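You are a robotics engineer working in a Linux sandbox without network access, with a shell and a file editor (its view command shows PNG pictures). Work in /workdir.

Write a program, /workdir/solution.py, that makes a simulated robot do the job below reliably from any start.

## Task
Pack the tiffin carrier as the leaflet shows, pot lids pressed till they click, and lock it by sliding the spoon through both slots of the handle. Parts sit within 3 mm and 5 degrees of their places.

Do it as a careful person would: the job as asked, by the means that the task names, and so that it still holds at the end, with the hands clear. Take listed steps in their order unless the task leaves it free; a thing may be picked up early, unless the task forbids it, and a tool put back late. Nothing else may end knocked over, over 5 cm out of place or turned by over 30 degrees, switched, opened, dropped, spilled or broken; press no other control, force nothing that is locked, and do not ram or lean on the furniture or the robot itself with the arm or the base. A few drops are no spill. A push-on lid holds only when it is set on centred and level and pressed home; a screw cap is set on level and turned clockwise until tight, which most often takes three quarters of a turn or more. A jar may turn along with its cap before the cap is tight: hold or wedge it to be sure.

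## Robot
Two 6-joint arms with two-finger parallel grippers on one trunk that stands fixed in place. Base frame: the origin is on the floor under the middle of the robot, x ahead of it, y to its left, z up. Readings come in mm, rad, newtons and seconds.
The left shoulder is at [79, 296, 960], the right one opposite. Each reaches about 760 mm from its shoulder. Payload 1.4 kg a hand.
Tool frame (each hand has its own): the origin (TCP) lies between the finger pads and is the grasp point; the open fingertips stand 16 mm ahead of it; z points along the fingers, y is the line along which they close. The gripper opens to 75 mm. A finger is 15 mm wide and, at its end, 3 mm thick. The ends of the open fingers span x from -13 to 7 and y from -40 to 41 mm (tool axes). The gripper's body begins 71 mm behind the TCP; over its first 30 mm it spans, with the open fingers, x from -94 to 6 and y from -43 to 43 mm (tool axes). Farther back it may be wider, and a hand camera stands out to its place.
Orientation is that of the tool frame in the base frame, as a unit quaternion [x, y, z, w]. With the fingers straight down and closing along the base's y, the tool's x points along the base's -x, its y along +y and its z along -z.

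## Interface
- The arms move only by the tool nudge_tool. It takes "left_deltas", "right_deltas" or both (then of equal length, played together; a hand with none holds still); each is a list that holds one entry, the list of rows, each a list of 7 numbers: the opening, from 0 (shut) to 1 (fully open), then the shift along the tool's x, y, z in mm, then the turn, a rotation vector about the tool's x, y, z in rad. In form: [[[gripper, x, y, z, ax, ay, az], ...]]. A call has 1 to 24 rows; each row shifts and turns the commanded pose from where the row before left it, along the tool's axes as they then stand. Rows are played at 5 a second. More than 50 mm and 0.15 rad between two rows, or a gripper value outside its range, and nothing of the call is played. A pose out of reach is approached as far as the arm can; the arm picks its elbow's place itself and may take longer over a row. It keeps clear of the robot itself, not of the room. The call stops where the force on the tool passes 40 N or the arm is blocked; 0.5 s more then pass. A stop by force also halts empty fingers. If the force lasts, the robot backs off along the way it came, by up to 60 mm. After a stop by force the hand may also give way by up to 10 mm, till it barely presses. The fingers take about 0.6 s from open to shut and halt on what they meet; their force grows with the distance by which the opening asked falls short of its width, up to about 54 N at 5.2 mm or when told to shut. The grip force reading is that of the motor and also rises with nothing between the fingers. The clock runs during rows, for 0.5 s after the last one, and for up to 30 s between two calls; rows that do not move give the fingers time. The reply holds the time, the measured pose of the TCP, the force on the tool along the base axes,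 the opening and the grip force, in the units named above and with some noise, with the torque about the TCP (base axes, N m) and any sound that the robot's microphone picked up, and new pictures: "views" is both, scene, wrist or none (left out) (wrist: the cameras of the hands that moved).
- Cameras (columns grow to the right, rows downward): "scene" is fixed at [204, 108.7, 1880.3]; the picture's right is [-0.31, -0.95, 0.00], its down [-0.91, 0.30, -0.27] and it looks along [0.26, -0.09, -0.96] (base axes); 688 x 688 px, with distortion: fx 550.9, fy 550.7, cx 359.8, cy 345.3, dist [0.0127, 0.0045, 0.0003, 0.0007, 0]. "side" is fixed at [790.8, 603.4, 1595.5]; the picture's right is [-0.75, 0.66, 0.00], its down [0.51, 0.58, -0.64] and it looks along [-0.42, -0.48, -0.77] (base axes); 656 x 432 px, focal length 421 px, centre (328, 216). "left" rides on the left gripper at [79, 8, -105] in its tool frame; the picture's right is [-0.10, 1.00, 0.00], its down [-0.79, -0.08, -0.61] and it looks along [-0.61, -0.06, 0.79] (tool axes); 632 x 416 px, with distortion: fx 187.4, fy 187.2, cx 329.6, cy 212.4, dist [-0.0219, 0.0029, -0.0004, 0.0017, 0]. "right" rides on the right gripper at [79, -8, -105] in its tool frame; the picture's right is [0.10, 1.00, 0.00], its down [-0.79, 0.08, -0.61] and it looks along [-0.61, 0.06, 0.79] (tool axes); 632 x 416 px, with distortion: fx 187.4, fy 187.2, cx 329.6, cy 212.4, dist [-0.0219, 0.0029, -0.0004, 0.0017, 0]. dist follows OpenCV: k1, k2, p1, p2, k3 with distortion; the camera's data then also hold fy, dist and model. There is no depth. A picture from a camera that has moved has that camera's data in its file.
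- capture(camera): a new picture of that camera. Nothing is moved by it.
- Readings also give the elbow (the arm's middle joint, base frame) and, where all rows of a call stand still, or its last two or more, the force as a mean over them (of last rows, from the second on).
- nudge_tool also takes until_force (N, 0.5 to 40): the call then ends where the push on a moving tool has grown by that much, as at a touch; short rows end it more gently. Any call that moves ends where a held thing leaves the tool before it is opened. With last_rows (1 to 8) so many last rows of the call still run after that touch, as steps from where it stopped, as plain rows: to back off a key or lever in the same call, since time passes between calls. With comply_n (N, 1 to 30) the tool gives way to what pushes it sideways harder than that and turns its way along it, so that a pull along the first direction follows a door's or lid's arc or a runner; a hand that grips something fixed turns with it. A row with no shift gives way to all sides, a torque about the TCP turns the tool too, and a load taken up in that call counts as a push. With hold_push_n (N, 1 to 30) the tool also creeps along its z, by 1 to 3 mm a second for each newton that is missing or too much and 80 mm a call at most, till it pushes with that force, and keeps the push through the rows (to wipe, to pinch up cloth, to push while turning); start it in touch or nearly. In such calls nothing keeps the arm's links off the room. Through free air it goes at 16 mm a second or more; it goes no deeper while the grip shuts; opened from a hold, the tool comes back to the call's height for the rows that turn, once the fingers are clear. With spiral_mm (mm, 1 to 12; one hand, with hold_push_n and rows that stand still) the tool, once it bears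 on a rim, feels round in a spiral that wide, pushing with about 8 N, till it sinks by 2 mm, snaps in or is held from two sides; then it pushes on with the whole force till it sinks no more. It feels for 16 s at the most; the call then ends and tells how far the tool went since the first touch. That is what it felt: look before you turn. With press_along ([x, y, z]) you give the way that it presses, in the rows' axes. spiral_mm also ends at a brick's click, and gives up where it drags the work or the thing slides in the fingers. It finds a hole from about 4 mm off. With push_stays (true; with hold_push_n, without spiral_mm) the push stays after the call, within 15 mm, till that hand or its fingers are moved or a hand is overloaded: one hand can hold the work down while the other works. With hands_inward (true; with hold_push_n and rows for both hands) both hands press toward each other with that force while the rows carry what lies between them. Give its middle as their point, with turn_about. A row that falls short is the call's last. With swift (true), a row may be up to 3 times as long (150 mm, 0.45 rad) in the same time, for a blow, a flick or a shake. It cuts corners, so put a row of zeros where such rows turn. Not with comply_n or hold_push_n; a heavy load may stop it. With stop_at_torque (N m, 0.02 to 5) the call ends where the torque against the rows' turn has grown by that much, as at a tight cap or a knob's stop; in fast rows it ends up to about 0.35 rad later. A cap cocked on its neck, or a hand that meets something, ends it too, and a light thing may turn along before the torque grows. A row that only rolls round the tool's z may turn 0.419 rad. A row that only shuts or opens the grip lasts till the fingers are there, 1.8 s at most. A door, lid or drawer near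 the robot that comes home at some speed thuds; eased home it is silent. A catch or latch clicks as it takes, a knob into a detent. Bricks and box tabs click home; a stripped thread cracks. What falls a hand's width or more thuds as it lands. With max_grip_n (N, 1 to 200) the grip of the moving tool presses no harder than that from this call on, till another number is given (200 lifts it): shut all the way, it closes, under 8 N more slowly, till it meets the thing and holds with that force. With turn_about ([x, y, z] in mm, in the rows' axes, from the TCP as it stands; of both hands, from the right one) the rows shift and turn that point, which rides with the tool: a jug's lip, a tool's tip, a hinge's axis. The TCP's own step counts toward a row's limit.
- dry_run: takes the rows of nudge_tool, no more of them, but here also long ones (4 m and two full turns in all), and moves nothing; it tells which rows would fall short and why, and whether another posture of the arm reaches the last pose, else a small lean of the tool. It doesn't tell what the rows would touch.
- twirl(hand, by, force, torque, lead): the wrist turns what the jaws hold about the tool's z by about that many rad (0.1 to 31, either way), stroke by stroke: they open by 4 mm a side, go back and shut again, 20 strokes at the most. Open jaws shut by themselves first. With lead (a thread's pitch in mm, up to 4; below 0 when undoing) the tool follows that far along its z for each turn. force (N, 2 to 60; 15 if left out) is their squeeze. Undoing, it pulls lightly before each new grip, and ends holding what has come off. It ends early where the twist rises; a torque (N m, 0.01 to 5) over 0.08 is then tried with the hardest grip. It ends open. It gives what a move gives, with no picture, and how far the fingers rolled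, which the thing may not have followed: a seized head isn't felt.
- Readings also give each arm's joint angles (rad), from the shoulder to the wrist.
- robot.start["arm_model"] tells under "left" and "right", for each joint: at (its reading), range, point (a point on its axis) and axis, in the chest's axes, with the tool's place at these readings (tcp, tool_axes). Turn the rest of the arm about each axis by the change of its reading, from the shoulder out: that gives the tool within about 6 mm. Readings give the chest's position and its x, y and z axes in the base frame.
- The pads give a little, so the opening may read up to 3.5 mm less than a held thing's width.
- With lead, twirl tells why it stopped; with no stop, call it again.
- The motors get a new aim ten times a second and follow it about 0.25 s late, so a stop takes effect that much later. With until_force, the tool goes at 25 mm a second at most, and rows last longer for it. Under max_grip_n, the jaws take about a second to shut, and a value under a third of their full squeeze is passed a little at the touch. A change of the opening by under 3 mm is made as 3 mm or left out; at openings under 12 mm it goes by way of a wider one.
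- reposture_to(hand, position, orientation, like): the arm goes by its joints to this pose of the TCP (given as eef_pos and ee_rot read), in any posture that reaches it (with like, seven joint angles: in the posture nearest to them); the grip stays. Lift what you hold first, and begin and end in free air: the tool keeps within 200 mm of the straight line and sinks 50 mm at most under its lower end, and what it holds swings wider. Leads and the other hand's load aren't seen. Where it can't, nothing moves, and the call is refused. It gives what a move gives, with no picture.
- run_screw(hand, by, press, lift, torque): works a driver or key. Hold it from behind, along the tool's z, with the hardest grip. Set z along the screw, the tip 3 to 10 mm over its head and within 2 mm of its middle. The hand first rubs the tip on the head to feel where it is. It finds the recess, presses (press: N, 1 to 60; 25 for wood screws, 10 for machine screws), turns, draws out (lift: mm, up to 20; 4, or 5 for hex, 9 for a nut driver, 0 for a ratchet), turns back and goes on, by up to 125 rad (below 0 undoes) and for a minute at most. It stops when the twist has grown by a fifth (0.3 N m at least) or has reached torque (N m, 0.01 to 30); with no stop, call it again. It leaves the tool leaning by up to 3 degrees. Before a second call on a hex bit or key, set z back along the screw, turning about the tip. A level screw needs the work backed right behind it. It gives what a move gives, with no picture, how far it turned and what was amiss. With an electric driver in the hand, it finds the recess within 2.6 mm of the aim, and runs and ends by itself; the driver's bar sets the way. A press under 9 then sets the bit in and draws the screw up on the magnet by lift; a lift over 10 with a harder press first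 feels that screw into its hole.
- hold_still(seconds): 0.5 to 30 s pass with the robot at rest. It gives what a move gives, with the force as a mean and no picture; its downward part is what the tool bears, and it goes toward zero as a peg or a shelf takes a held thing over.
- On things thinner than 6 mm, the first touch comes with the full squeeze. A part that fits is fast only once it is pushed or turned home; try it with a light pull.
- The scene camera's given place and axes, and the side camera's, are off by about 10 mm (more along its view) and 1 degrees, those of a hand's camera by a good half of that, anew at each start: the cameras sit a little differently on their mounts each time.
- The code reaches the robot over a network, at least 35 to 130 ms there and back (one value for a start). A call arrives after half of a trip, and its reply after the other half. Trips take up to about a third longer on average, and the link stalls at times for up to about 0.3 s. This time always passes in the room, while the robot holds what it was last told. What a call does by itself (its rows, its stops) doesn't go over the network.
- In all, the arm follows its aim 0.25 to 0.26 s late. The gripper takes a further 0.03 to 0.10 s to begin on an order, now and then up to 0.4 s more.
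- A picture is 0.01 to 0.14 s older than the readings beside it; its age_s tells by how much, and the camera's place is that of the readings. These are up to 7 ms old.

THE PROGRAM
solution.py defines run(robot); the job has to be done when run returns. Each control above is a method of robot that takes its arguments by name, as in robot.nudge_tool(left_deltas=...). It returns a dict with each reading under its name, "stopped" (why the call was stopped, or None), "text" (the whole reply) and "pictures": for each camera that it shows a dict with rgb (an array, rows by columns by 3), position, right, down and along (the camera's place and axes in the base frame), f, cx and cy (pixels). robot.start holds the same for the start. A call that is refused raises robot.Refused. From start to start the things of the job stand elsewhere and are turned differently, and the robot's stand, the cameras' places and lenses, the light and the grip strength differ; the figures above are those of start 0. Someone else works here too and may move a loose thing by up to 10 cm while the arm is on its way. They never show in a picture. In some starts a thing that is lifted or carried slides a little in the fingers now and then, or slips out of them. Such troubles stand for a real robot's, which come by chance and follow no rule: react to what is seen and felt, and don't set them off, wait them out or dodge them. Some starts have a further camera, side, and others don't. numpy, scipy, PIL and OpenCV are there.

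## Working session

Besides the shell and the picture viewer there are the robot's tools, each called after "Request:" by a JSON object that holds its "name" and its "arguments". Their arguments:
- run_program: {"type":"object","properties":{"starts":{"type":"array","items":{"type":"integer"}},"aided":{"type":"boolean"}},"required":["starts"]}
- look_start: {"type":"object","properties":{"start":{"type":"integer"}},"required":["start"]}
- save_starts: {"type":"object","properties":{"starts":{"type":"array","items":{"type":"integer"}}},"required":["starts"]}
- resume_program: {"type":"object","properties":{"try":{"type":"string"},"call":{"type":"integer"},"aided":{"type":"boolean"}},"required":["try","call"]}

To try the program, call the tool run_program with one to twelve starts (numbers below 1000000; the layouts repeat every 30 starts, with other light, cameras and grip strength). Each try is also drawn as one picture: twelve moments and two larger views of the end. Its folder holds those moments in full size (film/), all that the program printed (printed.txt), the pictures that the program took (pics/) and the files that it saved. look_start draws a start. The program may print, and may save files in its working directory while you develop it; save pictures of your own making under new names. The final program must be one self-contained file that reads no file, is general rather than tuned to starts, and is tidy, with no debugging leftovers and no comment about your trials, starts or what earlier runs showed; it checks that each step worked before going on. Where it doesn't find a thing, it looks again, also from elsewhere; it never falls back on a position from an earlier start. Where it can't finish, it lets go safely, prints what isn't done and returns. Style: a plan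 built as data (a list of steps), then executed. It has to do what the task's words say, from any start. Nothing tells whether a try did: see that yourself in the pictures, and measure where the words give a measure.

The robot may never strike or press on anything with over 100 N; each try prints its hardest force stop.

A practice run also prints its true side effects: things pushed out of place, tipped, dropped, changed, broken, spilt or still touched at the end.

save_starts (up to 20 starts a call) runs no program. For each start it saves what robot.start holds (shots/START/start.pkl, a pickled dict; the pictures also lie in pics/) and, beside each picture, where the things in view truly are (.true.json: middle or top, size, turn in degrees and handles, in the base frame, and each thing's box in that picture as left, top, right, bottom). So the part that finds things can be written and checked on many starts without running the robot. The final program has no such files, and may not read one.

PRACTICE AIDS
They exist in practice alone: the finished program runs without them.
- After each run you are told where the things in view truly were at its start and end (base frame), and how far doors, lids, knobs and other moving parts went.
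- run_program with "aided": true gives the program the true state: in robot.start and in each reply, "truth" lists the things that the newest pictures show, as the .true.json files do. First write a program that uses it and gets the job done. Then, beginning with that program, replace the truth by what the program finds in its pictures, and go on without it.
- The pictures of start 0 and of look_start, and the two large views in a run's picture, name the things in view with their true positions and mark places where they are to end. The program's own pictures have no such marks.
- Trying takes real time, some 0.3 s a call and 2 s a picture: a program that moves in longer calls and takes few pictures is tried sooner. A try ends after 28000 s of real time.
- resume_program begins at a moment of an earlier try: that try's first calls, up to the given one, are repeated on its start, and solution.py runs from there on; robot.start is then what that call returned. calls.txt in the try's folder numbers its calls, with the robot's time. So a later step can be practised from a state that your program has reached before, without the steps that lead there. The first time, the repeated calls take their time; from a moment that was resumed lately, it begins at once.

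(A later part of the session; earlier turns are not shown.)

```bash
cd /workdir && cat src/s9*.py; cat hooks.py mk.py ed.py build.sh
```

```text
# ---------------------------------------------------------------- how each part is handled

@dataclass
class Handling:
    """The tool's poses on a part to choose from, the part's width between the pads, and the force to hold it with.

    The fingers are `spare` wider than the part as they come and `release` wider as they leave. Where they don't fit
    in beside it, they let it go from the least of the `drops` that gives them room.
    """
    grips: np.ndarray
    width: float
    force: float = 200.0
    spare: float = 12.0
    release: float = 4.0
    drops: tuple = (0,)
    lift: float = 55.0


def grips(places, holds, rolls=(0,)):
    return np.array([place @ turn(X, roll) @ hold for place, hold, roll in product(places, holds, rolls)])


def both_ways(places):
    return [place @ way for place in places for way in HALF_TURNS]


ACROSS = turn(Z, 90)
TIN_RIMS = both_ways([way @ shift(0, 64, TIN_HEIGHT) for way in headings(10) if abs(way[1, 1]) < 0.9])
TIN = Handling(grips(TIN_RIMS, [pinch(20, pitch) for pitch in range(10, 61, 10)]), 3, spare=20, release=12)
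LADDOO = Handling(grips([shift(z=17.7)], [nip(1.5, 12, pitch) for pitch in range(0, 51, 10)], (-10, 0, 10)),
                  37, force=3, drops=(8, 12, 16, 20, 24))
HANDLING = {
    "frame": Handling(grips(both_ways([shift(0, 69, STRAP_TOP - 11)]), [nip(-2, 3, pitch) for pitch in range(10, 61, 10)]),
                      2.8, spare=22, release=16, lift=12),
    "red tin": TIN, "green tin": TIN, "yellow tin": TIN, "orange laddoo": LADDOO, "white laddoo": LADDOO,
    "pot": Handling(grips([shift(z=35)], [pinch(10, pitch) for pitch in range(0, 56, 5)]), 40, force=15, release=3, drops=(0, 4)),
    "pot lid": Handling(grips([shift(z=11)], [pinch(7, pitch) for pitch in range(0, 56, 5)]), 45.5, release=3),
    "divider": Handling(grips(both_ways([turn(Z, 45) @ shift(x, 0, 36) for x in (25, 35)]),
                              [pinch(16, pitch) for pitch in range(10, 51, 10)]), 2.6, spare=20, release=10),
    "roll": Handling(grips([shift(0, y, 10.3) @ ACROSS for y in (-12, 0, 12)], [nip(1.5, 12, pitch) for pitch in range(0, 51, 10)],
                           range(-30, 31, 10)), 21, force=3, drops=(0, 4, 8, 12, 16)),
    "carrier lid": Handling(grips([shift(z=24)], [pinch(13, pitch) for pitch in range(10, 51, 5)]), 28.4, force=40, spare=16, release=10),
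    "handle": Handling(grips([shift(z=70.3) @ ACROSS], [nip(-2, 6, pitch) for pitch in range(0, 51, 10)], range(-75, 76, 15)),
                       17, release=10),
    "spoon": Handling(grips([shift(0, -88.2, 2.5) @ ACROSS], [nip(-2, 6, pitch) for pitch in range(20, 46, 5)]), 34, release=10),
}


# ---------------------------------------------------------------- the plan

@dataclass
class Step:
    """An action of the job on a part. Its place is given in the frame of its base, or in the world if it has none.

    The part comes by way of the `entry` offsets from that place, with a look at each. One that `clicks` is pressed home.
    """
    action: str
    name: str
    base: str = None
    place: np.ndarray = None
    entry: tuple = ()
    clicks: bool = False


def from_above(*heights):
    return tuple((0, 0, height) for height in heights + (0,))


def between_the_straps(height, *lower):
    return ((-80, 0, height),) + from_above(height, *lower)


PLAN = [
    Step("draw_near", "frame", entry=from_above(12)),
    Step("pack", "red tin", "frame", shift(z=FRAME_FLOOR), between_the_straps(172, 150, 12)),
    *[Step("pack", "pot", "red tin", pose(seat[:3, 3]), from_above(65, 22, 8)) for seat in SEATS[::-1]],
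    *[Step("pack", "pot lid", "red tin", pose(seat[:3, 3] + 28 * Z), from_above(38, 22, 11), clicks=True) for seat in SEATS[::-1]],
    Step("lay_flat", "carrier lid", entry=from_above(55, 12)),
    Step("pack", "green tin", "red tin", shift(z=TIN_PITCH), between_the_straps(122, 100, 12)),
    Step("pack", "divider", "green tin", shift(z=TIN_FLOOR), from_above(65, 40, 12)),
    *[Step("pack", "orange laddoo", "green tin", shift(0, y, TIN_FLOOR), from_above(65, 35)) for y in (35, -35)],
    *[Step("pack", "white laddoo", "green tin", shift(x, 0, TIN_FLOOR), from_above(65, 35)) for x in (35, -35)],
    Step("pack", "yellow tin", "green tin", shift(z=TIN_PITCH), between_the_straps(72, 50, 12)),
    *[Step("pack", "roll", "yellow tin", shift(x, 0, TIN_FLOOR), from_above(65, 28)) for x in (-34, 0, 34)],
    Step("pack", "carrier lid", "yellow tin", shift(z=TIN_PITCH), between_the_straps(14)),
    Step("pack", "handle", "frame", shift(z=169.5), from_above(60, 45, 28)),
    Step("pack", "spoon", "frame", shift(0, -17, 181.2), tuple((0, -y, 0) for y in (200, 184, 174, 160, 100, 50, 36, 20, 0))),
]


# ---------------------------------------------------------------- the job

@dataclass
class Way:
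    """Which arm takes which part from where with what grip. The turns are those that leave the part as it is."""
    cost: float
    arm: Arm
    part: Body
    origin: np.ndarray
    grip: np.ndarray
    put_turn: np.ndarray
    drop: float


class Job:
    """Carries out the steps of the plan."""

    ATTEMPTS = 5
    HOVER = 55.0
    EASY = 12.0

    def __init__(self, robot):
        self.world = World(robot)
        self.frame = self.world["frame"]
        self.lost, self.packed, self.homes = list(self.world.bodies), [], {}
        self.way, self.trail = None, []
        self.random = np.random.default_rng(0)

    # -------- choosing

    def goal(self, step):
        """Where a step's part belongs. A base that is alike from both sides is taken as it faces the robot."""
        if step.base is None:
            return step.place
        base = self.world[step.base]
        return min(base.pose @ base.shape.turns, key=lambda frame: abs(yaw_of(frame))) @ step.place

    def candidates(self, step):
        """The parts that a step may use; one that lies amiss in the carrier comes first."""
        parts = [body for body in self.world.bodies if body.name == step.name and body not in self.packed]
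        return [part for part in parts if part.parent is not None] or parts

    def choose(self, step, whim=0.0):
        """The easiest way to do a step. With some whim, a way that is nearly as easy may be taken."""
        world, handling, parts, ways = self.world, HANDLING[step.name], self.candidates(step), []
        turns, goal = parts[0].shape.turns, self.goal(step)
        offsets = np.array(step.entry, float) @ goal[:3, :3].T
        offsets = np.concatenate([between(pose(b), pose(a), 35, 1)[:, :3, 3] for a, b in zip(offsets, offsets[1:])])
        for arm in world.arms:
            picks = []
            for part in parts:
                tools = part.pose @ turns[:, None] @ handling.grips
                paths = [tools, drawn_back(tools, 25), drawn_back(tools, self.HOVER), moved(tools, handling.lift * Z)]
                picks.append(strain(arm, np.stack(paths, 2), handling.width + handling.spare, world.solids(), 4))
            for drop in handling.drops if np.isfinite(picks).any() else ():
                tools = goal @ turns[:, None] @ handling.grips
                low = moved(tools, drop * Z)
                paths = [low, drawn_back(low, 30)] + [moved(tools, np.maximum(offset, (-np.inf, -np.inf, drop))) for offset in offsets]
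                puts = strain(arm, np.stack(paths, 2), handling.width + handling.release, world.solids(parts[0]), 2)
                puts += 0.5 * drop + whim * self.random.random(puts.shape[1])
                for part, pick in zip(parts, picks):
                    k = np.argmin(pick.min(0) + puts.min(0))
                    ways.append(Way(pick[:, k].min() + puts[:, k].min(), arm, part, part.pose @ turns[pick[:, k].argmin()],
                                    handling.grips[k], turns[puts[:, k].argmin()], drop))
        way = min(ways, key=lambda way: way.cost, default=None)
        if way is None or not np.isfinite(way.cost):
            raise Setback(f"the {step.name} is out of reach")
        return way

    def rehearse(self, place, limit):
        """By how much the steps would be harder than easy with the frame at a place. Gives up at a limit."""
        before = [(body, body.parent, body.local) for body in self.world.bodies]
        self.frame.local, total = place, 0.0
        for step in PLAN:
            if step.base is not None and total < limit:
                try:
                    way = self.choose(step)
                    part, cost = way.part, way.cost - 0.4 * way.drop
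                except Setback:
                    part, cost = self.candidates(step)[0], 100.0
                total += max(0.0, cost - self.EASY)
                part.parent = self.world[step.base]
                part.local = inverse(part.parent.pose) @ self.goal(step)
                self.packed.append(part)
        for body, parent, local in before:
            body.parent, body.local = parent, local
        self.packed = []
        return total

    # -------- moving and looking

    def travel(self, arm, goal):
        """Moves by a clear way: briskly where there is room, else in corrected steps."""
        corners = []
        for corner, clear in route(arm, goal, self.world.solids(arm.load)) + [(None, 0)]:
            if clear > 10:
                corners.append(corner)
                continue
            if corners:
                arm.go(corners)
                corners = []
            if corner is not None and not arm.creep(corner, 3, leg=40 + 8 * max(clear, 0)):
                raise Setback(f"something is in the way of the {arm.side} hand")

    def park(self, arm):
        if apart(arm.pose, arm.parking())[0] > 60:
            self.travel(arm, arm.parking())

    def watch(self, arm, *bodies):
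        """Looks closely at things, any of which may have been moved a little. What fits badly is sought more widely."""
        picture, unsure = self.world.take_picture(arm), bodies
        for factor, least in (1, 0.33), (4, 0.25):
            for body in self.world.bodies:
                if body is arm.load and body in unsure:
                    body.loosen(factor * doubt(1.5, 1.5, 2, 2))
                elif body.parent is None and body in unsure:
                    body.loosen(factor * doubt(1.5, 0.1, 0.1, 1.5))
                elif body in unsure or any(map(body.rides_on, unsure)):
                    body.loosen((factor if body in unsure else 1) * doubt(0.3, 0.1, 0.1, 0.5))
            self.world.sight(picture, arm)
            unsure = [body for body in bodies if self.world.fit(body) < least]
            if not unsure:
                return
        raise Setback(f"the {unsure[0].name} is not where it was", unsure)

    # -------- taking and putting

    def take(self, way, step):
        arm, part, handling = way.arm, way.part, HANDLING[step.name]
        leans = tilt_of(way.origin) > 3
        part.settle(part.parent, way.origin, doubt(2, 2, 2, 2) if leans or part.parent else doubt(2, 0.3, 0.3, 2))
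        self.travel(arm, drawn_back(part.pose @ way.grip, self.HOVER))
        arm.set_gap(handling.width + handling.spare)
        self.watch(arm, part)
        self.trail = [drawn_back(part.pose @ way.grip, self.HOVER)]
        if apart(arm.pose, self.trail[0])[0] > 4:
            arm.creep(self.trail[0], 2.5)
            self.watch(arm, part)
        if not arm.creep(part.pose @ way.grip, 1.2, leg=30):
            raise Setback(f"the fingers came down on the {part.name}", [part])
        arm.set_gap(0, handling.force)
        if abs(arm.gap - handling.width + 1) > 4 or arm.gap < 0.5:
            raise Setback(f"the fingers missed the {part.name}", [part])
        exits = np.array(step.entry[-2::-1]) @ self.goal(step)[:3, :3].T if part.parent else [handling.lift * Z]
        way.origin, off_centre = part.pose, (inverse(arm.pose) @ part.pose @ way.grip)[1, 3]
        part.settle(arm.hand, moved(part.pose, -off_centre * arm.pose[:3, 1]), doubt(0.5, 0.5, 1, 1))
        arm.load, arm.sounds, self.trail = part, [], []
        for target in [moved(arm.pose, offset) for offset in exits]:
            arm.creep(target, 6, leg=60)

    def holding_at(self, way, step, offset):
        """The tool's pose when it holds the part at an offset from its place."""
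        offset = np.maximum(offset, (-np.inf, -np.inf, way.drop))
        return self.goal(step) @ pose(offset) @ way.put_turn @ inverse(way.part.local)

    def advance(self, way, step, start, end):
        """Brings the held part from one offset to the next. Where it catches, it tries again a little aside."""
        arm, watched, is_last = way.arm, [way.part] + [self.frame] * (step.base is not None), not any(end)
        across = (X, Y) if start[1] == end[1] else (X, Z)
        self.trail.append(arm.pose)
        for aside in [0 * X] + [size * axis for axis in across[::-1] for size in (1.5, -1.5)]:
            if aside.any():
                arm.creep(self.trail[-1], 3)
                self.watch(arm, *watched)
                arm.creep(self.holding_at(way, step, start + aside), 1.0)
            if arm.creep(self.holding_at(way, step, end + aside), 1.5 if is_last and not way.drop else 1.0):
                if not is_last:
                    return self.watch(arm, *watched)
                if not step.clicks or arm.press_down():
                    return None
        raise Setback(f"the {step.name} does not go in")

    def release(self, way, base):
        arm, part, handling = way.arm, way.part, HANDLING[way.part.name]
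        frame = moved(part.pose, -way.drop * Z)
        if base is None:
            frame = pose((*frame[:2, 3], TABLE_HEIGHT)) @ turn(Z, yaw_of(frame))
        part.settle(base, frame, doubt(2 + 0.1 * way.drop, 1, 2, 2) if base else doubt(2, 0.3, 0.3, 2))
        arm.load, self.trail = None, []
        arm.set_gap(max(handling.width, arm.gap + 1) + handling.release)
        arm.creep(drawn_back(arm.pose, 30), 6)

    def put(self, way, step):
        arm, part = way.arm, way.part
        self.travel(arm, self.holding_at(way, step, step.entry[0]))
        part.loosen(doubt(2, 2, 3, 3))
        self.watch(arm, part, *[self.frame] * (step.base is not None))
        if not arm.is_at(self.holding_at(way, step, step.entry[0]), 2.5, 0 * Z):
            arm.creep(self.holding_at(way, step, step.entry[0]), 2)
        for start, end in zip(step.entry, step.entry[1:]):
            self.advance(way, step, start, end)
        self.release(way, step.base and self.world[step.base])
        self.watch(arm, part, *[self.frame] * (step.base is not None))

    def move(self, step, whim):
        """Takes a part to its place and leaves it there."""
        self.way = way = self.choose(step, whim)
        for arm in self.world.arms:
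            if arm is not way.arm:
                self.park(arm)
        self.take(way, step)
        self.put(way, step)

    def misfit(self, part, step):
        """How many mm and degrees a part is off its place."""
        misses = [to_vector(inverse(self.goal(step) @ way) @ part.pose) * part.shape.shown for way in part.shape.turns]
        miss = min(misses, key=lambda miss: np.linalg.norm(miss[3:]))
        return np.linalg.norm(miss[:3]), np.degrees(np.linalg.norm(miss[3:]))

    # -------- the actions

    def is_vacant(self, place, body):
        """Whether a tin could stand at a place if the body were away."""
        disc = carry(place, np.r_[ring(70, 8, 36), ring(35, 8)])
        return all(solid.distance(disc).min() > 12 for solid in self.world.solids(body))

    def draw_near(self, step, whim):
        """Shifts the empty frame by less than 5 cm from its home if that brings the steps better within reach."""
        home = min(self.homes[self.frame] @ HALF_TURNS, key=lambda frame: abs(yaw_of(frame)))
        best, least = None, self.rehearse(self.frame.pose, np.inf) - 3
        for angle in 180, 215, 145, 250, 110:
            place = moved(home, np.maximum(40 * turn(Z, angle)[:3, 0], (-36, -40, 0))) @ turn(Z, -12)
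            if least > 3 and self.is_vacant(place, self.frame):
                total = self.rehearse(place, least)
                best, least = (place, total) if total < least else (best, least)
        if best is not None:
            self.move(replace(step, place=best), whim)

    def lay_flat(self, step, whim):
        """A lid that leans on a tin is laid where the first tin stood, so that it doesn't fall."""
        if tilt_of(self.world[step.name].pose) > 5:
            self.move(replace(step, place=pose(self.homes[self.packed[0]][:3, 3])), whim)

    def pack(self, step, whim):
        self.move(step, whim)
        distance, angle = self.misfit(self.way.part, step)
        if distance > 3 or angle > 5:
            raise Setback(f"the {step.name} is {distance:.1f} mm and {angle:.1f} degrees off its place")
        self.packed.append(self.way.part)
        self.homes[self.way.part] = self.way.origin

    # -------- after a setback

    def free_hand(self):
        """Takes the working hand back out the way it came, and puts back what it still holds."""
        way, trail, self.way, self.trail = self.way, self.trail, None, []
        if way is None:
            return
        arm, part, handling = way.arm, way.part, HANDLING[way.part.name]
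        if arm.load and arm.gap < max(handling.width - 8, 0.5):
            part.settle(None, shift(), np.zeros(6))
            arm.load = None
            self.lost.append(part)
        if not arm.load and not arm.opening:
            arm.set_gap(handling.width + handling.release)
        for target in trail[::-1]:
            arm.creep(target, 3)
        if arm.load:
            self.way, tool = way, way.origin @ inverse(part.local)
            self.travel(arm, moved(tool, handling.lift * Z))
            arm.creep(tool, 2, leg=15)
            self.release(replace(way, drop=0), None)
            self.way = None
            self.lost.append(part)

    def find_lost(self):
        for arm in self.world.arms:
            self.park(arm)
        self.world.survey([body for body in self.world.bodies if body in self.lost])
        self.lost, self.homes = [], self.homes or {self.frame: self.frame.pose}

    def do(self, step):
        """Does one step, and begins it anew after a setback."""
        for attempt in range(self.ATTEMPTS):
            try:
                self.free_hand()
                if self.lost:
                    self.find_lost()
                getattr(self, step.action)(step, whim=2.0 * attempt)
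                self.way = None
                return True
            except Setback as setback:
                print(f"{step.name}: {setback}")
                self.lost += setback.lost
        return False

    def finish(self):
        """Lets go of whatever is held and takes the hands away."""
        for action in self.free_hand, *[lambda arm=arm: self.park(arm) for arm in self.world.arms]:
            try:
                action()
            except Setback as setback:
                print(setback)


def run(robot):
    job, steps = Job(robot), list(PLAN)
    while steps and job.do(steps[0]):
        steps.pop(0)
    job.finish()
    left = [step.name for step in steps if step.action == "pack"]
    print("Not done: " + ", ".join(left) if left else "The carrier is packed and locked.")


# ================= DEV HOOKS =================
import pickle, time, base64, zlib, traceback, os
np.set_printoptions(precision=1, suppress=True, linewidth=200)
_print = print
class G: T = {}; robot = None; calls = 0; looks = 0; f = None; t0 = time.time(); last = None
def log(*a, loud=False):
    _print(*a, file=G.f, flush=True)
    if loud: _print(*a)
class Proxy:
    start = property(lambda s: G.robot.start)
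    def __getattr__(s, name):
        if name.startswith('__'): raise AttributeError(name)
        def call(**k):
            t = time.time(); r = getattr(G.robot, name)(**k); u = G.T.setdefault(name[:3], [0, 0]); G.dt = time.time() - t; u[0] += 1; u[1] += round(time.time() - t, 1); G.calls += 1; G.last = r
            if name == 'capture': G.data = r['pictures'][k['camera']]
            return r
        return call
import sys, types
_m = sys.modules.get('core') if __name__ == 'core' else types.ModuleType('core')
for _k, _v in list(globals().items()):
    if isinstance(_v, type) and _v.__module__ == __name__: _v.__module__ = 'core'; setattr(_m, _k, _v)
sys.modules['core'] = _m
Body.__getstate__ = lambda b: {**b.__dict__, 'shape': b.shape if b.name == 'fingers' else None}
def _set(b, d):
    b.__dict__.update(d); b.shape = {n: s for n, s, _ in THINGS}.get(b.name, b.shape)
Body.__setstate__ = _set
def six(T): v = to_vector(T); return np.r_[v[:3], np.degrees(v[3:])]
def wrap(cls, name, after=None, before=None):
    f = getattr(cls, name)
    def g(*a, **k):
        if before: before(*a, **k)
        try: r = f(*a, **k)
        except Setback as e:
            if after and name in ('play',): after('STOP ' + str(e), *a, **k)
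            raise
        if after: after(r, *a, **k)
        return r
    setattr(cls, name, g)
BASEKEYS = ('stopped', 'text', 'time_s', 'pictures', 'chest')
TN = {'pot': 'chutney pot', 'roll': 'pitha roll', 'divider': 'cross divider', 'white laddoo': 'white coconut laddoo', 'handle': 'carrier handle', 'spoon': 'locking spoon'}
def true_of(b, truth=None):
    c = [t for t in truth or G.last.get('truth', ()) if t['name'] == TN.get(b.name, b.name)]
    if not c: return ''
    t = min(c, key=lambda t: np.linalg.norm(t['centre'] - b.pose[:3, 3])); return 'T[%d %d %d y%d t%d]' % (*t['centre'], t['yaw'], t['tilt'])
def v(a, n=1): return '[' + ' '.join(f'{x:.{n}f}' for x in a) + ']'
def a_play(r, arm, commands, **k):
    c = commands[-1]; rd = arm.flange.reading; L = G.last
    extra = {a: b for a, b in L.items() if not a.startswith(BASEKEYS + ('left_', 'right_', 'truth')) and 'allow' not in a}
    log(f'   c{G.calls} {arm.side[0]}{len(commands)} t{L["time_s"]:.1f} r{G.dt:.1f}', v(arm.pose[:3, 3]), 'lag', v(c[:3, 3] - rd[:3, 3]), 'F', v(arm.force, 0), f'g{arm.gap}/{L[arm.side + "_finger_force"]:.0f}', true_of(arm.load) if arm.load else '', r or '', extra or '', k or '')
    if r: log(L['text'][:1500])
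wrap(Arm, 'play', a_play)
def a_creep(r, arm, target, *a, **k): m = arm.miss(target); log('   creep ->', v(m[:3]), v(np.degrees(m[3:])), '' if r else 'SHORT')
wrap(Arm, 'creep', a_creep)
def b_sight(w, picture, arm=None):
    G.before = {b: b.local.copy() for b in w.bodies}; G.hb = arm.pose if arm else None; G.looks += 1
    if DUMP:
        rob = w.robot; pickle.dump((zlib.compress(pickle.dumps((w, arm))), G.data, G.last.get('truth')), open(f'L{G.looks:03d}.pkl', 'wb'))
def a_sight(r, w, picture, arm=None):
    txt = ''
    for b in w.bodies:
        d = six(inverse(G.before[b]) @ b.local)
        if b in G.focus or (b.seen > 100 and b.support < .25): txt += f' | {b.name} {b.seen:.0f} s{b.support:.2f} c{-1 if b.colour is None else b.colour:.1f} d{v(d)}'
    log(f'  LOOK {G.looks} c{G.calls}', arm.side[0] + ' hand%s fg%.2f' % (v(six(inverse(G.hb) @ arm.pose)), arm.fingers.support) if arm else 'scene', txt)
    if DUMP: pickle.dump((picture.pose, [(b.name, b.pose, b.seen, b.support) for b in w.bodies], arm and (arm.pose, arm.gap, arm.sign)), open(f'P{G.looks:03d}.pkl', 'wb'))
G.focus = ()
wrap(World, 'sight', a_sight, b_sight)
wrap(Job, 'watch', None, lambda job, arm, *b, **k: setattr(G, 'focus', b))
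wrap(World, 'locate', None, lambda w, s, p: log(' locate', [b.name for b in s] if len(s) < 9 else 'all', len(p)))
def describe(T):
    z = T[:3, 2]; y = T[:3, 1]; h = np.degrees(np.arctan2(-y[0], y[1])); zz = inverse(turn(Z, h))[:3, :3] @ z
    return 'h%.0f p%.0f r%.0f' % (h, np.degrees(np.arcsin(zz[0])), np.degrees(np.arcsin(y[2])))
G.quiet = False
def a_choose(way, job, step, *a, **k):
    if G.quiet: return
    log(f' WAY {step.name} {way.arm.side} cost {way.cost:.1f} drop {way.drop} from', way.part.pose[:3, 3], 'pick', describe(way.origin @ way.grip), 'put', describe(job.goal(step) @ way.put_turn @ way.grip), 'grip', way.grip[:3, 3])
wrap(Job, 'choose', a_choose)
def a_reh(r, job, place, limit): log(' REHEARSE', v(six(place)), '%.1f' % r, 'cpu %.0f' % time.process_time())
_reh = Job.rehearse
def rehearse(job, place, limit):
    G.quiet = True; r = _reh(job, place, limit); G.quiet = False; a_reh(r, job, place, limit); return r
Job.rehearse = rehearse
wrap(Job, 'misfit', lambda r, job, part, step: log('  MISFIT', part.name, v(r), v(six(inverse(job.goal(step)) @ part.pose))))
def print(*a, **k):
    if 'file' not in k: _print('!!', *a, file=G.f, flush=True)
    _print(*a, **k)
def report(job):
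    F = job.frame.pose
    log('  FRAME', v(six(F)), *[f'| {b.name} {v(six(inverse(F) @ b.pose))} {true_of(b)}' for b in job.packed][-4:])
def run(robot):
    G.robot = robot; G.f = open('log.txt', 'w'); first = 0
    key = round(robot.start['left_eef_pos'][0] + robot.start['right_eef_pos'][1], 1); steps = SUBSETS.get(key, SUBSETS[None])
    log('BEGIN', time.time(), key, steps)
    try:
        if STATE: job, first, G.calls, G.looks = pickle.loads(zlib.decompress(base64.b64decode(STATE)))
        else: job = Job(Proxy())
        for k in [k for k in steps if k >= first]:
            open(f'S{k:02d}.bin', 'wb').write(zlib.compress(pickle.dumps((job, k, G.calls, G.looks))))
            log(f'STEP {k} {PLAN[k].name} call {G.calls} real {time.time() - G.t0:.0f} cpu {time.process_time():.0f}', {a: (b[0], round(b[1])) for a, b in G.T.items()})
            ok = job.do(PLAN[k]); report(job)
            if not ok:
                log('FAILED', k, PLAN[k].name, loud=True)
                if PLAN[k].name in ('frame', 'red tin', 'green tin', 'yellow tin', 'carrier lid', 'handle'): break
                job.finish(); job.lost = []
                if PLAN[k].action == 'pack': job.packed.append(job.candidates(PLAN[k])[0])
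        open(f'S{k + 1:02d}.bin', 'wb').write(zlib.compress(pickle.dumps((job, k + 1, G.calls, G.looks))))
        job.finish(); log('DONE call', G.calls, loud=True)
    except Exception:
        log(traceback.format_exc()[-1500:]); print(traceback.format_exc().splitlines()[-1])
    log('END', G.calls, round(time.time() - G.t0), round(time.process_time()), G.T, G.last.get('time_s'), time.time())
# mk.py SPEC [run step]: builds the dev solution.py. SPEC like "0-22" or "0-22;5:0,1,9,15-22" (per start subsets); with run and step it holds the state saved before that step
import sys,base64,subprocess,re,os,pickle
subprocess.run(['./build.sh']); state=''; S={}
for part in sys.argv[1].split(';'):
    who,_,ks=part.rpartition(':'); ks=[k for r in ks.split(',') for k in range(int(r.split('-')[0]),int(r.split('-')[-1])+1)]
    for n in who.split(',') if who else [None]:
        if n is not None: s=pickle.load(open(f'shots/{n}/start.pkl','rb')); n=round(float(s['left_eef_pos'][0]+s['right_eef_pos'][1]),1)
        S[n]=ks
if len(sys.argv)>3:
    import glob; d=glob.glob(f'runs/{sys.argv[2]}*')[0]; k=int(sys.argv[3]); state=base64.b64encode(open(f'{d}/S{k:02d}.bin','rb').read()).decode()
    print(d,[l for l in open(d+'/log.txt') if l.startswith((f'STEP {k} ','DONE'))])
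extra=open('extra.py').read() if os.environ.get('X') else ''
open('solution.py','w').write(open('core.py').read()+open('hooks.py').read()+extra+f'\nSUBSETS={S}\nDUMP={os.environ.get("DUMP",1)}\nSTATE="{state}"\n')
def sub(p,a,b,n=1):
    p=p if '.' in p else __import__('glob').glob(f'/workdir/src/s{p}_*.py')[0]
    s=open(p).read(); assert a in s,(p,a); assert n!=1 or s.count(a)==1,('many',p,a); open(p,'w').write(s.replace(a,b))
def cut(p,a,b,new):
    p=p if '.' in p else __import__('glob').glob(f'/workdir/src/s{p}_*.py')[0]
    s=open(p).read(); i=s.index(a); j=s.index(b,i) if b else len(s); open(p,'w').write(s[:i]+new+s[j:])
#!/bin/bash
# core.py = the final program; with an argument, solution.py = core + dev hooks
cd /workdir
cat src/s[0-9]*.py | python3 -c "import sys; print(sys.stdin.read().rstrip())" > core.py
if [ "$1" = final ]; then cp core.py solution.py; elif [ -n "$1" ]; then cat core.py "$@" > solution.py; fi
```

```bash
cd /workdir && sed -n 270,300p runs/018_start0/log.txt | cut -c1-900
```

```text
   c177 r13 t288.7 r9.9 [357.6 -133.2 855.6] lag [0.9 2.5 3.0] F [2 0 -0] g38.9/10 T[369 -137 830 y-90 t1]   
   c178 r1 t289.5 r1.7 [358.9 -132.6 843.7] lag [-0.8 1.6 1.0] F [-2 -1 0] g38.9/10 T[371 -136 819 y-90 t1]   
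   c179 r2 t290.5 r2.6 [357.5 -131.9 828.7] lag [0.1 1.1 1.3] F [0 -1 1] g38.9/10 T[369 -136 804 y-90 t1]   
   c180 r1 t291.3 r1.8 [357.4 -131.7 815.2] lag [0.7 0.8 1.1] F [0 -0 1] g38.9/10 T[370 -136 790 y-90 t1]   
   c181 r1 t292.1 r2.4 [357.1 -131.7 801.9] lag [1.9 0.9 0.7] F [-1 -1 1] g38.9/10 T[369 -136 777 y-90 t1]   
   creep -> [1.4 -0.0 -0.5] [0.1 -0.1 -0.1] 
   c182 r1 t293.1 r2.3 [357.0 -131.5 801.9] lag [2.0 0.7 0.7] F [1 0 -1] g42.9/0    {'max_grip_n': 200}
   c183 r3 t294.3 r2.5 [358.1 -130.8 831.3] lag [-0.1 0.4 1.4] F [-0 0 -2] g42.9/0    
   creep -> [-1.5 -0.5 0.6] [-0.0 0.2 0.2] 
   c184 r17 t296.6 r4.8 [265.8 -292.0 908.9] lag [-125.3 -217.9 97.5] F [0 -1 -1] g42.9/0  STOP the right arm was stopped: right hand out of reach, approached as far as the arm can {'right hand out of reach, approached as far as the arm can': "row 8 (row 8: the arm would meet the robot's body; short by 17.0 mm and 0.087 rad)"} 
time_s: 296.6
left_eef_pos: [158.7, 499.3, 1009.7]
left_ee_rot: [-0.541, 0.841, 0.013, 0.024]
left_wrist_force: [0.1, -0.4, -0.4]
left_ft_torque: [0.0, -0.01, 0.0]
left_finger_gap: 42.9
left_finger_force: 0.0
left_joint angles: [-1.117, -0.066, 0.0, 1.765, 1.389, 1.569, 0.026]
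left_elbow: [61.0, 301.9, 1223.2]
right_eef_pos: [273.0, -297.1, 910.2]
right_ee_rot: [0.007, 0.962, 0.123, 0.243]
right_wrist_force: [0.2, -0.6, -0.6]
right_ft_torque: [-0.03, 0.01, -0.03]
right_finger_gap: 42.9
right_finger_force: 0.1
right_joint angles: [-0.222, -0.471, 0.0, 2.508, 0.66, 1.232, -0.129]
right_elbow: [-37.1, -278.1, 1194.9]
right hand out of reach, approached as far as the arm can: row 8 (row 8: the arm would meet the robot's body; short by 17.0 mm and 0.087 rad)
right joints allow a turn about the tool's z of: [0.0, -2.094]
chest position: [-0.1, -0.1, 960.1]
chest axes: [[1.0, 0.0, 0.0], [0.0, 1.0, 0.0], [0.0, 0.0, 1.0]]
```

View /workdir/v/m0.png

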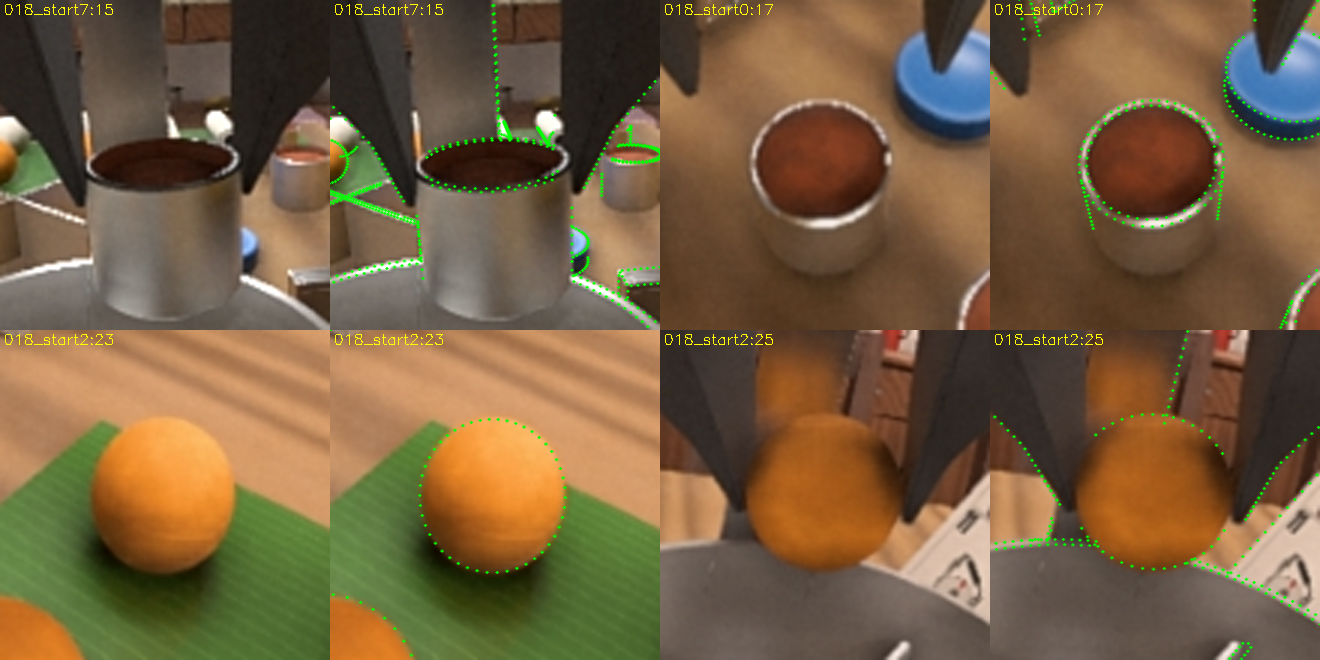

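```bash
cd /workdir && sed -n '300,$p' runs/018_start0/log.txt | grep -E '^   c|^!!|right_eef_pos|right_ee_rot|out of reach' | cut -c1-330 | head -60; grep -n "short\|reach" explib.py | head
```

```text
!! pot: the right arm was stopped: right hand out of reach, approached as far as the arm can
   c185 r10 t297.4 r1.5 [265.8 -292.0 908.9] lag [-125.6 -218.5 96.3] F [-0 -0 -0] g42.9/0  STOP the right arm was stopped: right hand out of reach, approached as far as the arm can {'right hand out of reach, approached as far as the arm can': "row 1 (row 1: the arm would meet the robot's body; short by 27.0 mm and 0.14 rad)"} 
right_eef_pos: [273.0, -297.1, 910.2]
right_ee_rot: [0.007, 0.962, 0.123, 0.243]
right hand out of reach, approached as far as the arm can: row 1 (row 1: the arm would meet the robot's body; short by 27.0 mm and 0.14 rad)
!! pot: the right arm was stopped: right hand out of reach, approached as far as the arm can
   c186 r10 t298.2 r1.6 [265.8 -292.0 908.9] lag [-125.6 -218.5 96.3] F [2 0 0] g42.9/0  STOP the right arm was stopped: right hand out of reach, approached as far as the arm can {'right hand out of reach, approached as far as the arm can': "row 1 (row 1: the arm would meet the robot's body; short by 28.0 mm and 0.14 rad)"} 
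right_eef_pos: [273.0, -297.1, 910.2]
right_ee_rot: [0.007, 0.962, 0.123, 0.243]
right hand out of reach, approached as far as the arm can: row 1 (row 1: the arm would meet the robot's body; short by 28.0 mm and 0.14 rad)
!! pot: the right arm was stopped: right hand out of reach, approached as far as the arm can
   c187 r10 t299.1 r1.7 [265.9 -292.0 909.0] lag [-125.7 -218.5 96.2] F [0 -0 -1] g42.9/0  STOP the right arm was stopped: right hand out of reach, approached as far as the arm can {'right hand out of reach, approached as far as the arm can': "row 1 (row 1: the arm would meet the robot's body; short by 27.0 mm and 0.14 rad)"} 
right_eef_pos: [273.1, -297.1, 910.3]
right_ee_rot: [0.007, 0.962, 0.123, 0.243]
right hand out of reach, approached as far as the arm can: row 1 (row 1: the arm would meet the robot's body; short by 27.0 mm and 0.14 rad)
!! pot: the right arm was stopped: right hand out of reach, approached as far as the arm can
   c188 r10 t299.9 r1.8 [265.9 -292.0 909.0] lag [-125.7 -218.5 96.2] F [0 0 0] g42.9/0  STOP the right arm was stopped: right hand out of reach, approached as far as the arm can {'right hand out of reach, approached as far as the arm can': "row 1 (row 1: the arm would meet the robot's body; short by 27.0 mm and 0.14 rad)"} 
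right_eef_pos: [273.1, -297.1, 910.3]
right_ee_rot: [0.007, 0.962, 0.123, 0.243]
right hand out of reach, approached as far as the arm can: row 1 (row 1: the arm would meet the robot's body; short by 27.0 mm and 0.14 rad)
!! the right arm was stopped: right hand out of reach, approached as far as the arm can
   c189 r10 t300.9 r3.1 [265.9 -292.0 909.0] lag [-125.7 -218.5 96.2] F [0 0 -0] g42.9/0  STOP the right arm was stopped: right hand out of reach, approached as far as the arm can {'right hand out of reach, approached as far as the arm can': "row 1 (row 1: the arm would meet the robot's body; short by 26.0 mm and 0.14 rad)"} 
right_eef_pos: [273.1, -297.1, 910.3]
right_ee_rot: [0.007, 0.962, 0.123, 0.243]
right hand out of reach, approached as far as the arm can: row 1 (row 1: the arm would meet the robot's body; short by 26.0 mm and 0.14 rad)
!! pot: the right arm was stopped: right hand out of reach, approached as far as the arm can
   c190 r10 t301.9 r1.9 [265.9 -292.0 909.0] lag [-125.7 -218.5 96.2] F [0 -0 -1] g42.9/0  STOP the right arm was stopped: right hand out of reach, approached as far as the arm can {'right hand out of reach, approached as far as the arm can': "row 1 (row 1: the arm would meet the robot's body; short by 27.0 mm and 0.14 rad)"} 
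right_eef_pos: [273.1, -297.1, 910.3]
right_ee_rot: [0.007, 0.962, 0.123, 0.243]
right hand out of reach, approached as far as the arm can: row 1 (row 1: the arm would meet the robot's body; short by 27.0 mm and 0.14 rad)
!! pot: the right arm was stopped: right hand out of reach, approached as far as the arm can
   c191 r10 t303.0 r2.0 [265.9 -292.0 909.0] lag [-125.7 -218.5 96.2] F [1 0 -1] g42.9/0  STOP the right arm was stopped: right hand out of reach, approached as far as the arm can {'right hand out of reach, approached as far as the arm can': "row 1 (row 1: the arm would meet the robot's body; short by 26.0 mm and 0.14 rad)"} 
right_eef_pos: [273.1, -297.1, 910.3]
right_ee_rot: [0.007, 0.962, 0.123, 0.243]
right hand out of reach, approached as far as the arm can: row 1 (row 1: the arm would meet the robot's body; short by 26.0 mm and 0.14 rad)
!! pot: the right arm was stopped: right hand out of reach, approached as far as the arm can
   c192 r10 t304.0 r2.2 [265.9 -292.0 909.1] lag [-125.7 -218.5 96.1] F [-1 0 1] g42.9/0  STOP the right arm was stopped: right hand out of reach, approached as far as the arm can {'right hand out of reach, approached as far as the arm can': "row 1 (row 1: the arm would meet the robot's body; short by 27.0 mm and 0.14 rad)"} 
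right_eef_pos: [273.1, -297.1, 910.4]
right_ee_rot: [0.007, 0.962, 0.123, 0.243]
right hand out of reach, approached as far as the arm can: row 1 (row 1: the arm would meet the robot's body; short by 27.0 mm and 0.14 rad)
!! pot: the right arm was stopped: right hand out of reach, approached as far as the arm can
   c193 r10 t305.0 r1.9 [265.9 -292.0 909.1] lag [-125.7 -218.5 96.1] F [0 1 -0] g42.9/0  STOP the right arm was stopped: right hand out of reach, approached as far as the arm can {'right hand out of reach, approached as far as the arm can': "row 1 (row 1: the arm would meet the robot's body; short by 27.0 mm and 0.14 rad)"} 
right_eef_pos: [273.1, -297.1, 910.4]
right_ee_rot: [0.007, 0.962, 0.123, 0.243]
right hand out of reach, approached as far as the arm can: row 1 (row 1: the arm would meet the robot's body; short by 27.0 mm and 0.14 rad)
!! pot: the right arm was stopped: right hand out of reach, approached as far as the arm can
   c194 r10 t305.9 r1.9 [265.9 -292.0 909.1] lag [-125.7 -218.5 96.1] F [1 0 1] g42.9/0  STOP the right arm was stopped: right hand out of reach, approached as far as the arm can {'right hand out of reach, approached as far as the arm can': "row 1 (row 1: the arm would meet the robot's body; short by 26.0 mm and 0.14 rad)"} 
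right_eef_pos: [273.1, -297.1, 910.4]
right_ee_rot: [0.007, 0.962, 0.123, 0.243]
right hand out of reach, approached as far as the arm can: row 1 (row 1: the arm would meet the robot's body; short by 26.0 mm and 0.14 rad)
!! the right arm was stopped: right hand out of reach, approached as far as the arm can
   c195 r10 t307.1 r2.2 [266.0 -292.0 909.1] lag [-125.8 -218.5 96.1] F [0 -0 0] g42.9/0  STOP the right arm was stopped: right hand out of reach, approached as far as the arm can {'right hand out of reach, approached as far as the arm can': "row 1 (row 1: the arm would meet the robot's body; short by 27.0 mm and 0.14 rad)"} 
right_eef_pos: [273.2, -297.1, 910.4]
right_ee_rot: [0.007, 0.962, 0.123, 0.243]
right hand out of reach, approached as far as the arm can: row 1 (row 1: the arm would meet the robot's body; short by 27.0 mm and 0.14 rad)
!! pot lid: the right arm was stopped: right hand out of reach, approached as far as the arm can
   c196 r10 t308.2 r2.1 [266.0 -292.0 909.1] lag [-125.8 -218.5 96.1] F [-1 -0 -1] g42.9/0  STOP the right arm was stopped: right hand out of reach, approached as far as the arm can {'right hand out of reach, approached as far as the arm can': "row 1 (row 1: the arm would meet the robot's body; short by 27.0 mm and 0.14 rad)"} 
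right_eef_pos: [273.2, -297.1, 910.4]
right_ee_rot: [0.007, 0.962, 0.123, 0.243]
right hand out of reach, approached as far as the arm can: row 1 (row 1: the arm would meet the robot's body; short by 27.0 mm and 0.14 rad)
40:        print(len(s.log),tag,h,'t',s.last['time_s'],'cmd',np.round(p,1),'err',np.round(pm-p,1),'rot',np.round(np.degrees(Rot.from_matrix(Rm@R.T).as_rotvec()),1),'F',s.last[h+'_wrist_force'],'gap',s.last[h+'_finger_gap'],s.last[h+'_finger_force'],s.last['stopped'] or '',[v for k,v in s.last.items() if 'reach' in k or 'sound' in k or 'hear' in k] or '')
```

View /workdir/start0/pics/000_side.png

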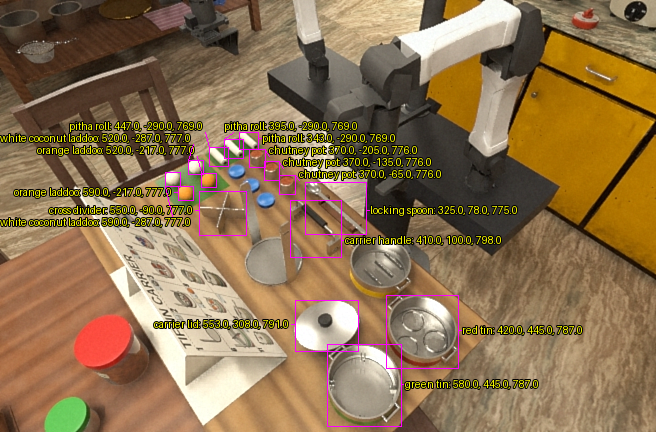

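```bash
cd /workdir && sed -n '300,$p' runs/018_start0/log.txt | grep -E '^   c|^!!|STEP|WAY|FAILED' | grep -v "right arm was stopped: right hand out" | cut -c1-230 | head -70; tail -30 runs/018_start0/printed.txt | cut -c1-300; ls runs/018_start0 | grep -v '^[LP][0-9]'
```

```text
FAILED 3 pot
STEP 4 pot call 188 real 716 cpu 53 {'nud': (153, 601), 'cap': (35, 63)}
 WAY pot left cost 2.6 drop 0 from [ 360.  -127.1  759. ] pick h-50 p25 r0 put h-8 p25 r0 grip [-4.3  0.  42.5]
 WAY pot left cost 4.6 drop 0 from [ 360.  -127.1  759. ] pick h-50 p25 r0 put h-8 p25 r0 grip [-4.3  0.  42.5]
 WAY pot left cost 3.6 drop 0 from [ 360.  -127.1  759. ] pick h-50 p25 r0 put h-8 p25 r0 grip [-4.3  0.  42.5]
 WAY pot left cost 3.6 drop 0 from [ 360.  -127.1  759. ] pick h-50 p25 r0 put h-8 p25 r0 grip [-4.3  0.  42.5]
 WAY pot left cost 3.7 drop 0 from [ 360.  -127.1  759. ] pick h-50 p25 r0 put h-8 p25 r0 grip [-4.3  0.  42.5]
FAILED 4 pot
STEP 5 pot lid call 194 real 731 cpu 54 {'nud': (159, 614), 'cap': (35, 63)}
 WAY pot lid left cost 7.5 drop 0 from [430.4 -56.8 759.1] pick h-40 p35 r-0 put h-88 p35 r0 grip [-5.9  0.  21.1]
 WAY pot lid left cost 8.1 drop 0 from [430.4 -56.8 759.1] pick h-40 p35 r-0 put h-88 p35 r0 grip [-5.9  0.  21.1]
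 WAY pot lid left cost 9.5 drop 0 from [430.4 -56.8 759.1] pick h-40 p35 r-0 put h-88 p35 r0 grip [-5.9  0.  21.1]
 WAY pot lid left cost 8.7 drop 0 from [430.4 -56.8 759.1] pick h-40 p35 r-0 put h-88 p35 r0 grip [-5.9  0.  21.1]
 WAY pot lid left cost 10.9 drop 0 from [430.4 -56.8 759.1] pick h-40 p35 r-0 put h-88 p35 r0 grip [-5.9  0.  21.1]
FAILED 5 pot lid
STEP 6 pot lid call 200 real 746 cpu 56 {'nud': (165, 627), 'cap': (35, 63)}
 WAY pot lid right cost 7.0 drop 0 from [ 431.4 -126.5  759.1] pick h10 p45 r0 put h62 p45 r-0 grip [-7.2  0.  20.3]
   c201 r6 t314.7 r4.1 [425.2 -128.0 838.0] lag [-0.9 0.3 -3.7] F [-2 -1 0] g42.9/0    
   c202 r1 t315.5 r1.7 [424.9 -127.4 837.3] lag [-0.6 -0.3 -3.0] F [0 0 1] g57.9/0    {'max_grip_n': 200}
   c204 r2 t317.2 r3.4 [425.2 -127.4 808.7] lag [-1.0 0.6 -2.2] F [-0 1 1] g57.9/0    
   c205 r3 t318.4 r3.3 [424.3 -129.2 779.0] lag [-1.2 1.8 -1.7] F [-1 0 1] g57.9/0    
   c206 r1 t319.3 r1.6 [423.6 -128.4 777.6] lag [-0.5 2.0 -0.1] F [-0 -1 1] g57.9/0    
   creep -> [0.5 0.5 1.7] [0.1 -0.1 0.1] 
   c207 r2 t320.5 r2.9 [425.2 -128.7 778.6] lag [-2.1 2.4 -1.1] F [-0 1 0] g45.1/54    {'max_grip_n': 200.0}
   c208 r4 t321.9 r3.8 [425.4 -128.6 832.4] lag [-1.0 1.6 0.6] F [1 0 -3] g45.1/54    
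   creep -> [-0.3 -0.2 1.2] [-0.2 0.1 0.1] 
   c209 r15 t325.6 r10.8 [477.6 113.5 853.3] lag [-2.9 2.3 -1.8] F [-4 -3 -0] g45.1/54    
   c211 r1 t326.9 r3.2 [476.4 115.3 850.0] lag [-2.7 2.7 -1.0] F [-3 -1 2] g45.1/54    
   creep -> [-0.7 0.6 -0.2] [-0.2 0.1 0.0] 
   c212 r2 t328.1 r3.3 [475.5 115.5 833.9] lag [-2.2 3.0 -1.0] F [1 -1 2] g45.1/54    
   creep -> [0.3 0.4 -0.1] [-0.2 0.2 0.0] 
   c214 r1 t329.5 r3.0 [475.7 116.3 822.6] lag [-1.7 4.0 -1.1] F [-2 -2 1] g45.0/54    
   c215 r1 t330.3 r2.2 [476.5 117.2 821.5] lag [-2.0 3.9 -0.2] F [-2 -1 1] g45.0/54    
   creep -> [-0.2 0.2 0.9] [0.2 0.0 0.2] 
   c217 r1 t331.9 r3.9 [477.3 117.6 812.5] lag [-2.4 3.7 -1.8] F [1 -1 1] g45.0/54    
   creep -> [-0.4 -0.1 -1.3] [0.2 -0.0 0.1] 
   c218 r1 t332.7 r2.7 [477.4 117.7 805.7] lag [-2.5 3.6 -1.0] F [-3 -3 1] g45.0/54    
   c219 r1 t333.5 r2.4 [478.0 117.9 803.7] lag [-3.1 3.4 -1.5] F [-1 -1 1] g45.0/54    
   c220 r1 t334.3 r2.9 [478.2 118.5 802.1] lag [-3.3 2.8 -2.4] F [0 -1 2] g45.0/54    
   c221 r1 t335.1 r4.1 [479.0 119.4 801.0] lag [-4.1 1.9 -3.9] F [-0 0 1] g45.0/54    
   c222 r1 t335.9 r2.9 [480.0 119.7 799.6] lag [-5.2 1.6 -5.0] F [1 0 2] g45.1/54    
   c223 r1 t336.8 r3.0 [480.5 120.7 798.4] lag [-5.7 0.7 -6.4] F [1 -0 4] g45.1/54    
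   c224 r1 t337.6 r2.7 [477.4 117.5 806.9] lag [-2.6 3.9 1.8] F [1 0 -1] g45.1/54    
   c225 r1 t338.4 r2.6 [477.5 116.9 817.4] lag [-3.2 3.1 2.3] F [3 3 -1] g45.1/54    
   creep -> [-0.9 -0.6 3.7] [-0.4 0.1 -0.4] SHORT
   c227 r1 t340.1 r4.6 [476.0 119.3 821.2] lag [-3.2 3.2 2.1] F [-0 -1 -2] g45.1/55    
   creep -> [-0.3 -0.1 0.9] [0.4 -0.1 0.1] 
   c228 r1 t341.0 r2.8 [475.7 119.1 814.5] lag [-3.1 3.3 -1.6] F [-0 -1 1] g45.1/54    
   c229 r1 t341.8 r2.3 [475.4 119.1 811.4] lag [-2.9 3.4 -0.8] F [-2 -2 -0] g45.1/54    
   creep -> [0.2 0.1 -0.3] [0.2 -0.2 -0.1] 
   c230 r1 t342.6 r3.0 [475.4 119.0 805.2] lag [-2.9 3.5 -0.6] F [-3 -4 1] g45.1/54    
   c231 r1 t343.4 r2.9 [476.0 119.0 802.3] lag [-3.5 3.5 -0.2] F [-1 -2 0] g45.1/54    
   c232 r1 t344.2 r2.7 [477.2 119.6 801.0] lag [-4.7 2.9 -1.5] F [1 -0 2] g45.1/54    
   c233 r1 t345.0 r2.7 [477.8 120.4 800.0] lag [-5.3 2.1 -3.0] F [1 -1 3] g45.1/54    
   c234 r1 t345.8 r2.6 [479.0 120.7 798.6] lag [-6.5 1.9 -4.2] F [0 -1 4] g45.1/54    
   c235 r1 t346.6 r1.9 [480.2 121.4 798.2] lag [-7.7 1.2 -6.3] F [2 0 3] g45.1/54    
   c236 r1 t347.4 r1.8 [476.2 119.0 807.4] lag [-3.7 3.6 1.2] F [3 2 -2] g45.1/54    
   c237 r1 t348.2 r1.5 [476.2 116.5 818.8] lag [-2.5 3.1 1.6] F [2 1 -0] g45.1/54    
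   creep -> [0.4 -0.2 2.4] [-0.6 0.2 -0.4] 
   c239 r1 t350.0 r3.2 [475.3 117.2 821.2] lag [-2.7 3.2 1.5] F [2 2 -1] g45.1/54    
   creep -> [-0.1 0.0 0.6] [-0.0 -0.0 -0.0] 
   c240 r1 t350.8 r1.5 [474.2 117.2 811.9] lag [-1.6 3.2 0.3] F [-3 -2 2] g45.1/54    
   creep -> [1.0 0.1 -1.1] [0.0 -0.1 -0.1] 
   c241 r1 t351.6 r1.6 [474.6 117.3 806.6] lag [-2.0 3.1 -0.4] F [-3 -0 1] g45.1/54    
   c242 r1 t352.4 r1.7 [474.5 117.7 804.1] lag [-1.9 2.7 -0.4] F [-1 -0 2] g45.1/54    
   c243 r1 t353.2 r3.0 [476.2 117.6 802.1] lag [-3.6 2.8 -0.9] F [-3 -3 2] g45.1/55    
   c244 r1 t354.1 r3.1 [476.7 119.0 801.3] lag [-4.1 1.4 -2.7] F [0 0 1] g45.1/54    
   c245 r1 t354.9 r2.7 [478.0 119.1 799.7] lag [-5.4 1.3 -3.6] F [1 1 2] g45.1/54    
   c246 r1 t355.7 r2.2 [479.1 119.9 797.7] lag [-6.4 0.5 -4.2] F [0 0 1] g45.1/54    
   c247 r1 t356.5 r2.8 [474.4 116.6 807.8] lag [-1.7 3.7 2.5] F [1 0 -1] g45.1/54    
pot: the right arm was stopped: right hand out of reach, approached as far as the arm can
pot: the right arm was stopped: right hand out of reach, approached as far as the arm can
FAILED 4 pot
the right arm was stopped: right hand out of reach, approached as far as the arm can
pot lid: the right arm was stopped: right hand out of reach, approached as far as the arm can
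pot lid: the right arm was stopped: right hand out of reach, approached as far as the arm can
pot lid: the right arm was stopped: right hand out of reach, approached as far as the arm can
pot lid: the right arm was stopped: right hand out of reach, approached as far as the arm can
pot lid: the right arm was stopped: right hand out of reach, approached as far as the arm can
FAILED 5 pot lid
the right arm was stopped: right hand out of reach, approached as far as the arm can
pot lid: the pot lid does not go in
pot lid: the pot lid is not where it was
pot lid: the pot lid does not go in
pot lid: the pot lid does not go in
pot lid: the pot lid does not go in
FAILED 6 pot lid
pot lid: the pot lid does not go in
pot lid: the pot lid does not go in
pot lid: the pot lid does not go in
pot lid: the pot lid does not go in
pot lid: the pot lid does not go in
FAILED 7 pot lid
green tin: the frame is not where it was
green tin: the frame is nowhere to be seen
green tin: the frame is nowhere to be seen
green tin: the frame is nowhere to be seen
green tin: the frame is nowhere to be seen
FAILED 9 green tin
DONE call 1173
S00.bin
S01.bin
S02.bin
S03.bin
S04.bin
S05.bin
S06.bin
S07.bin
S08.bin
S09.bin
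S10.bin
calls.txt
film
film.png
log.txt
pics
printed.txt
solution.py
```

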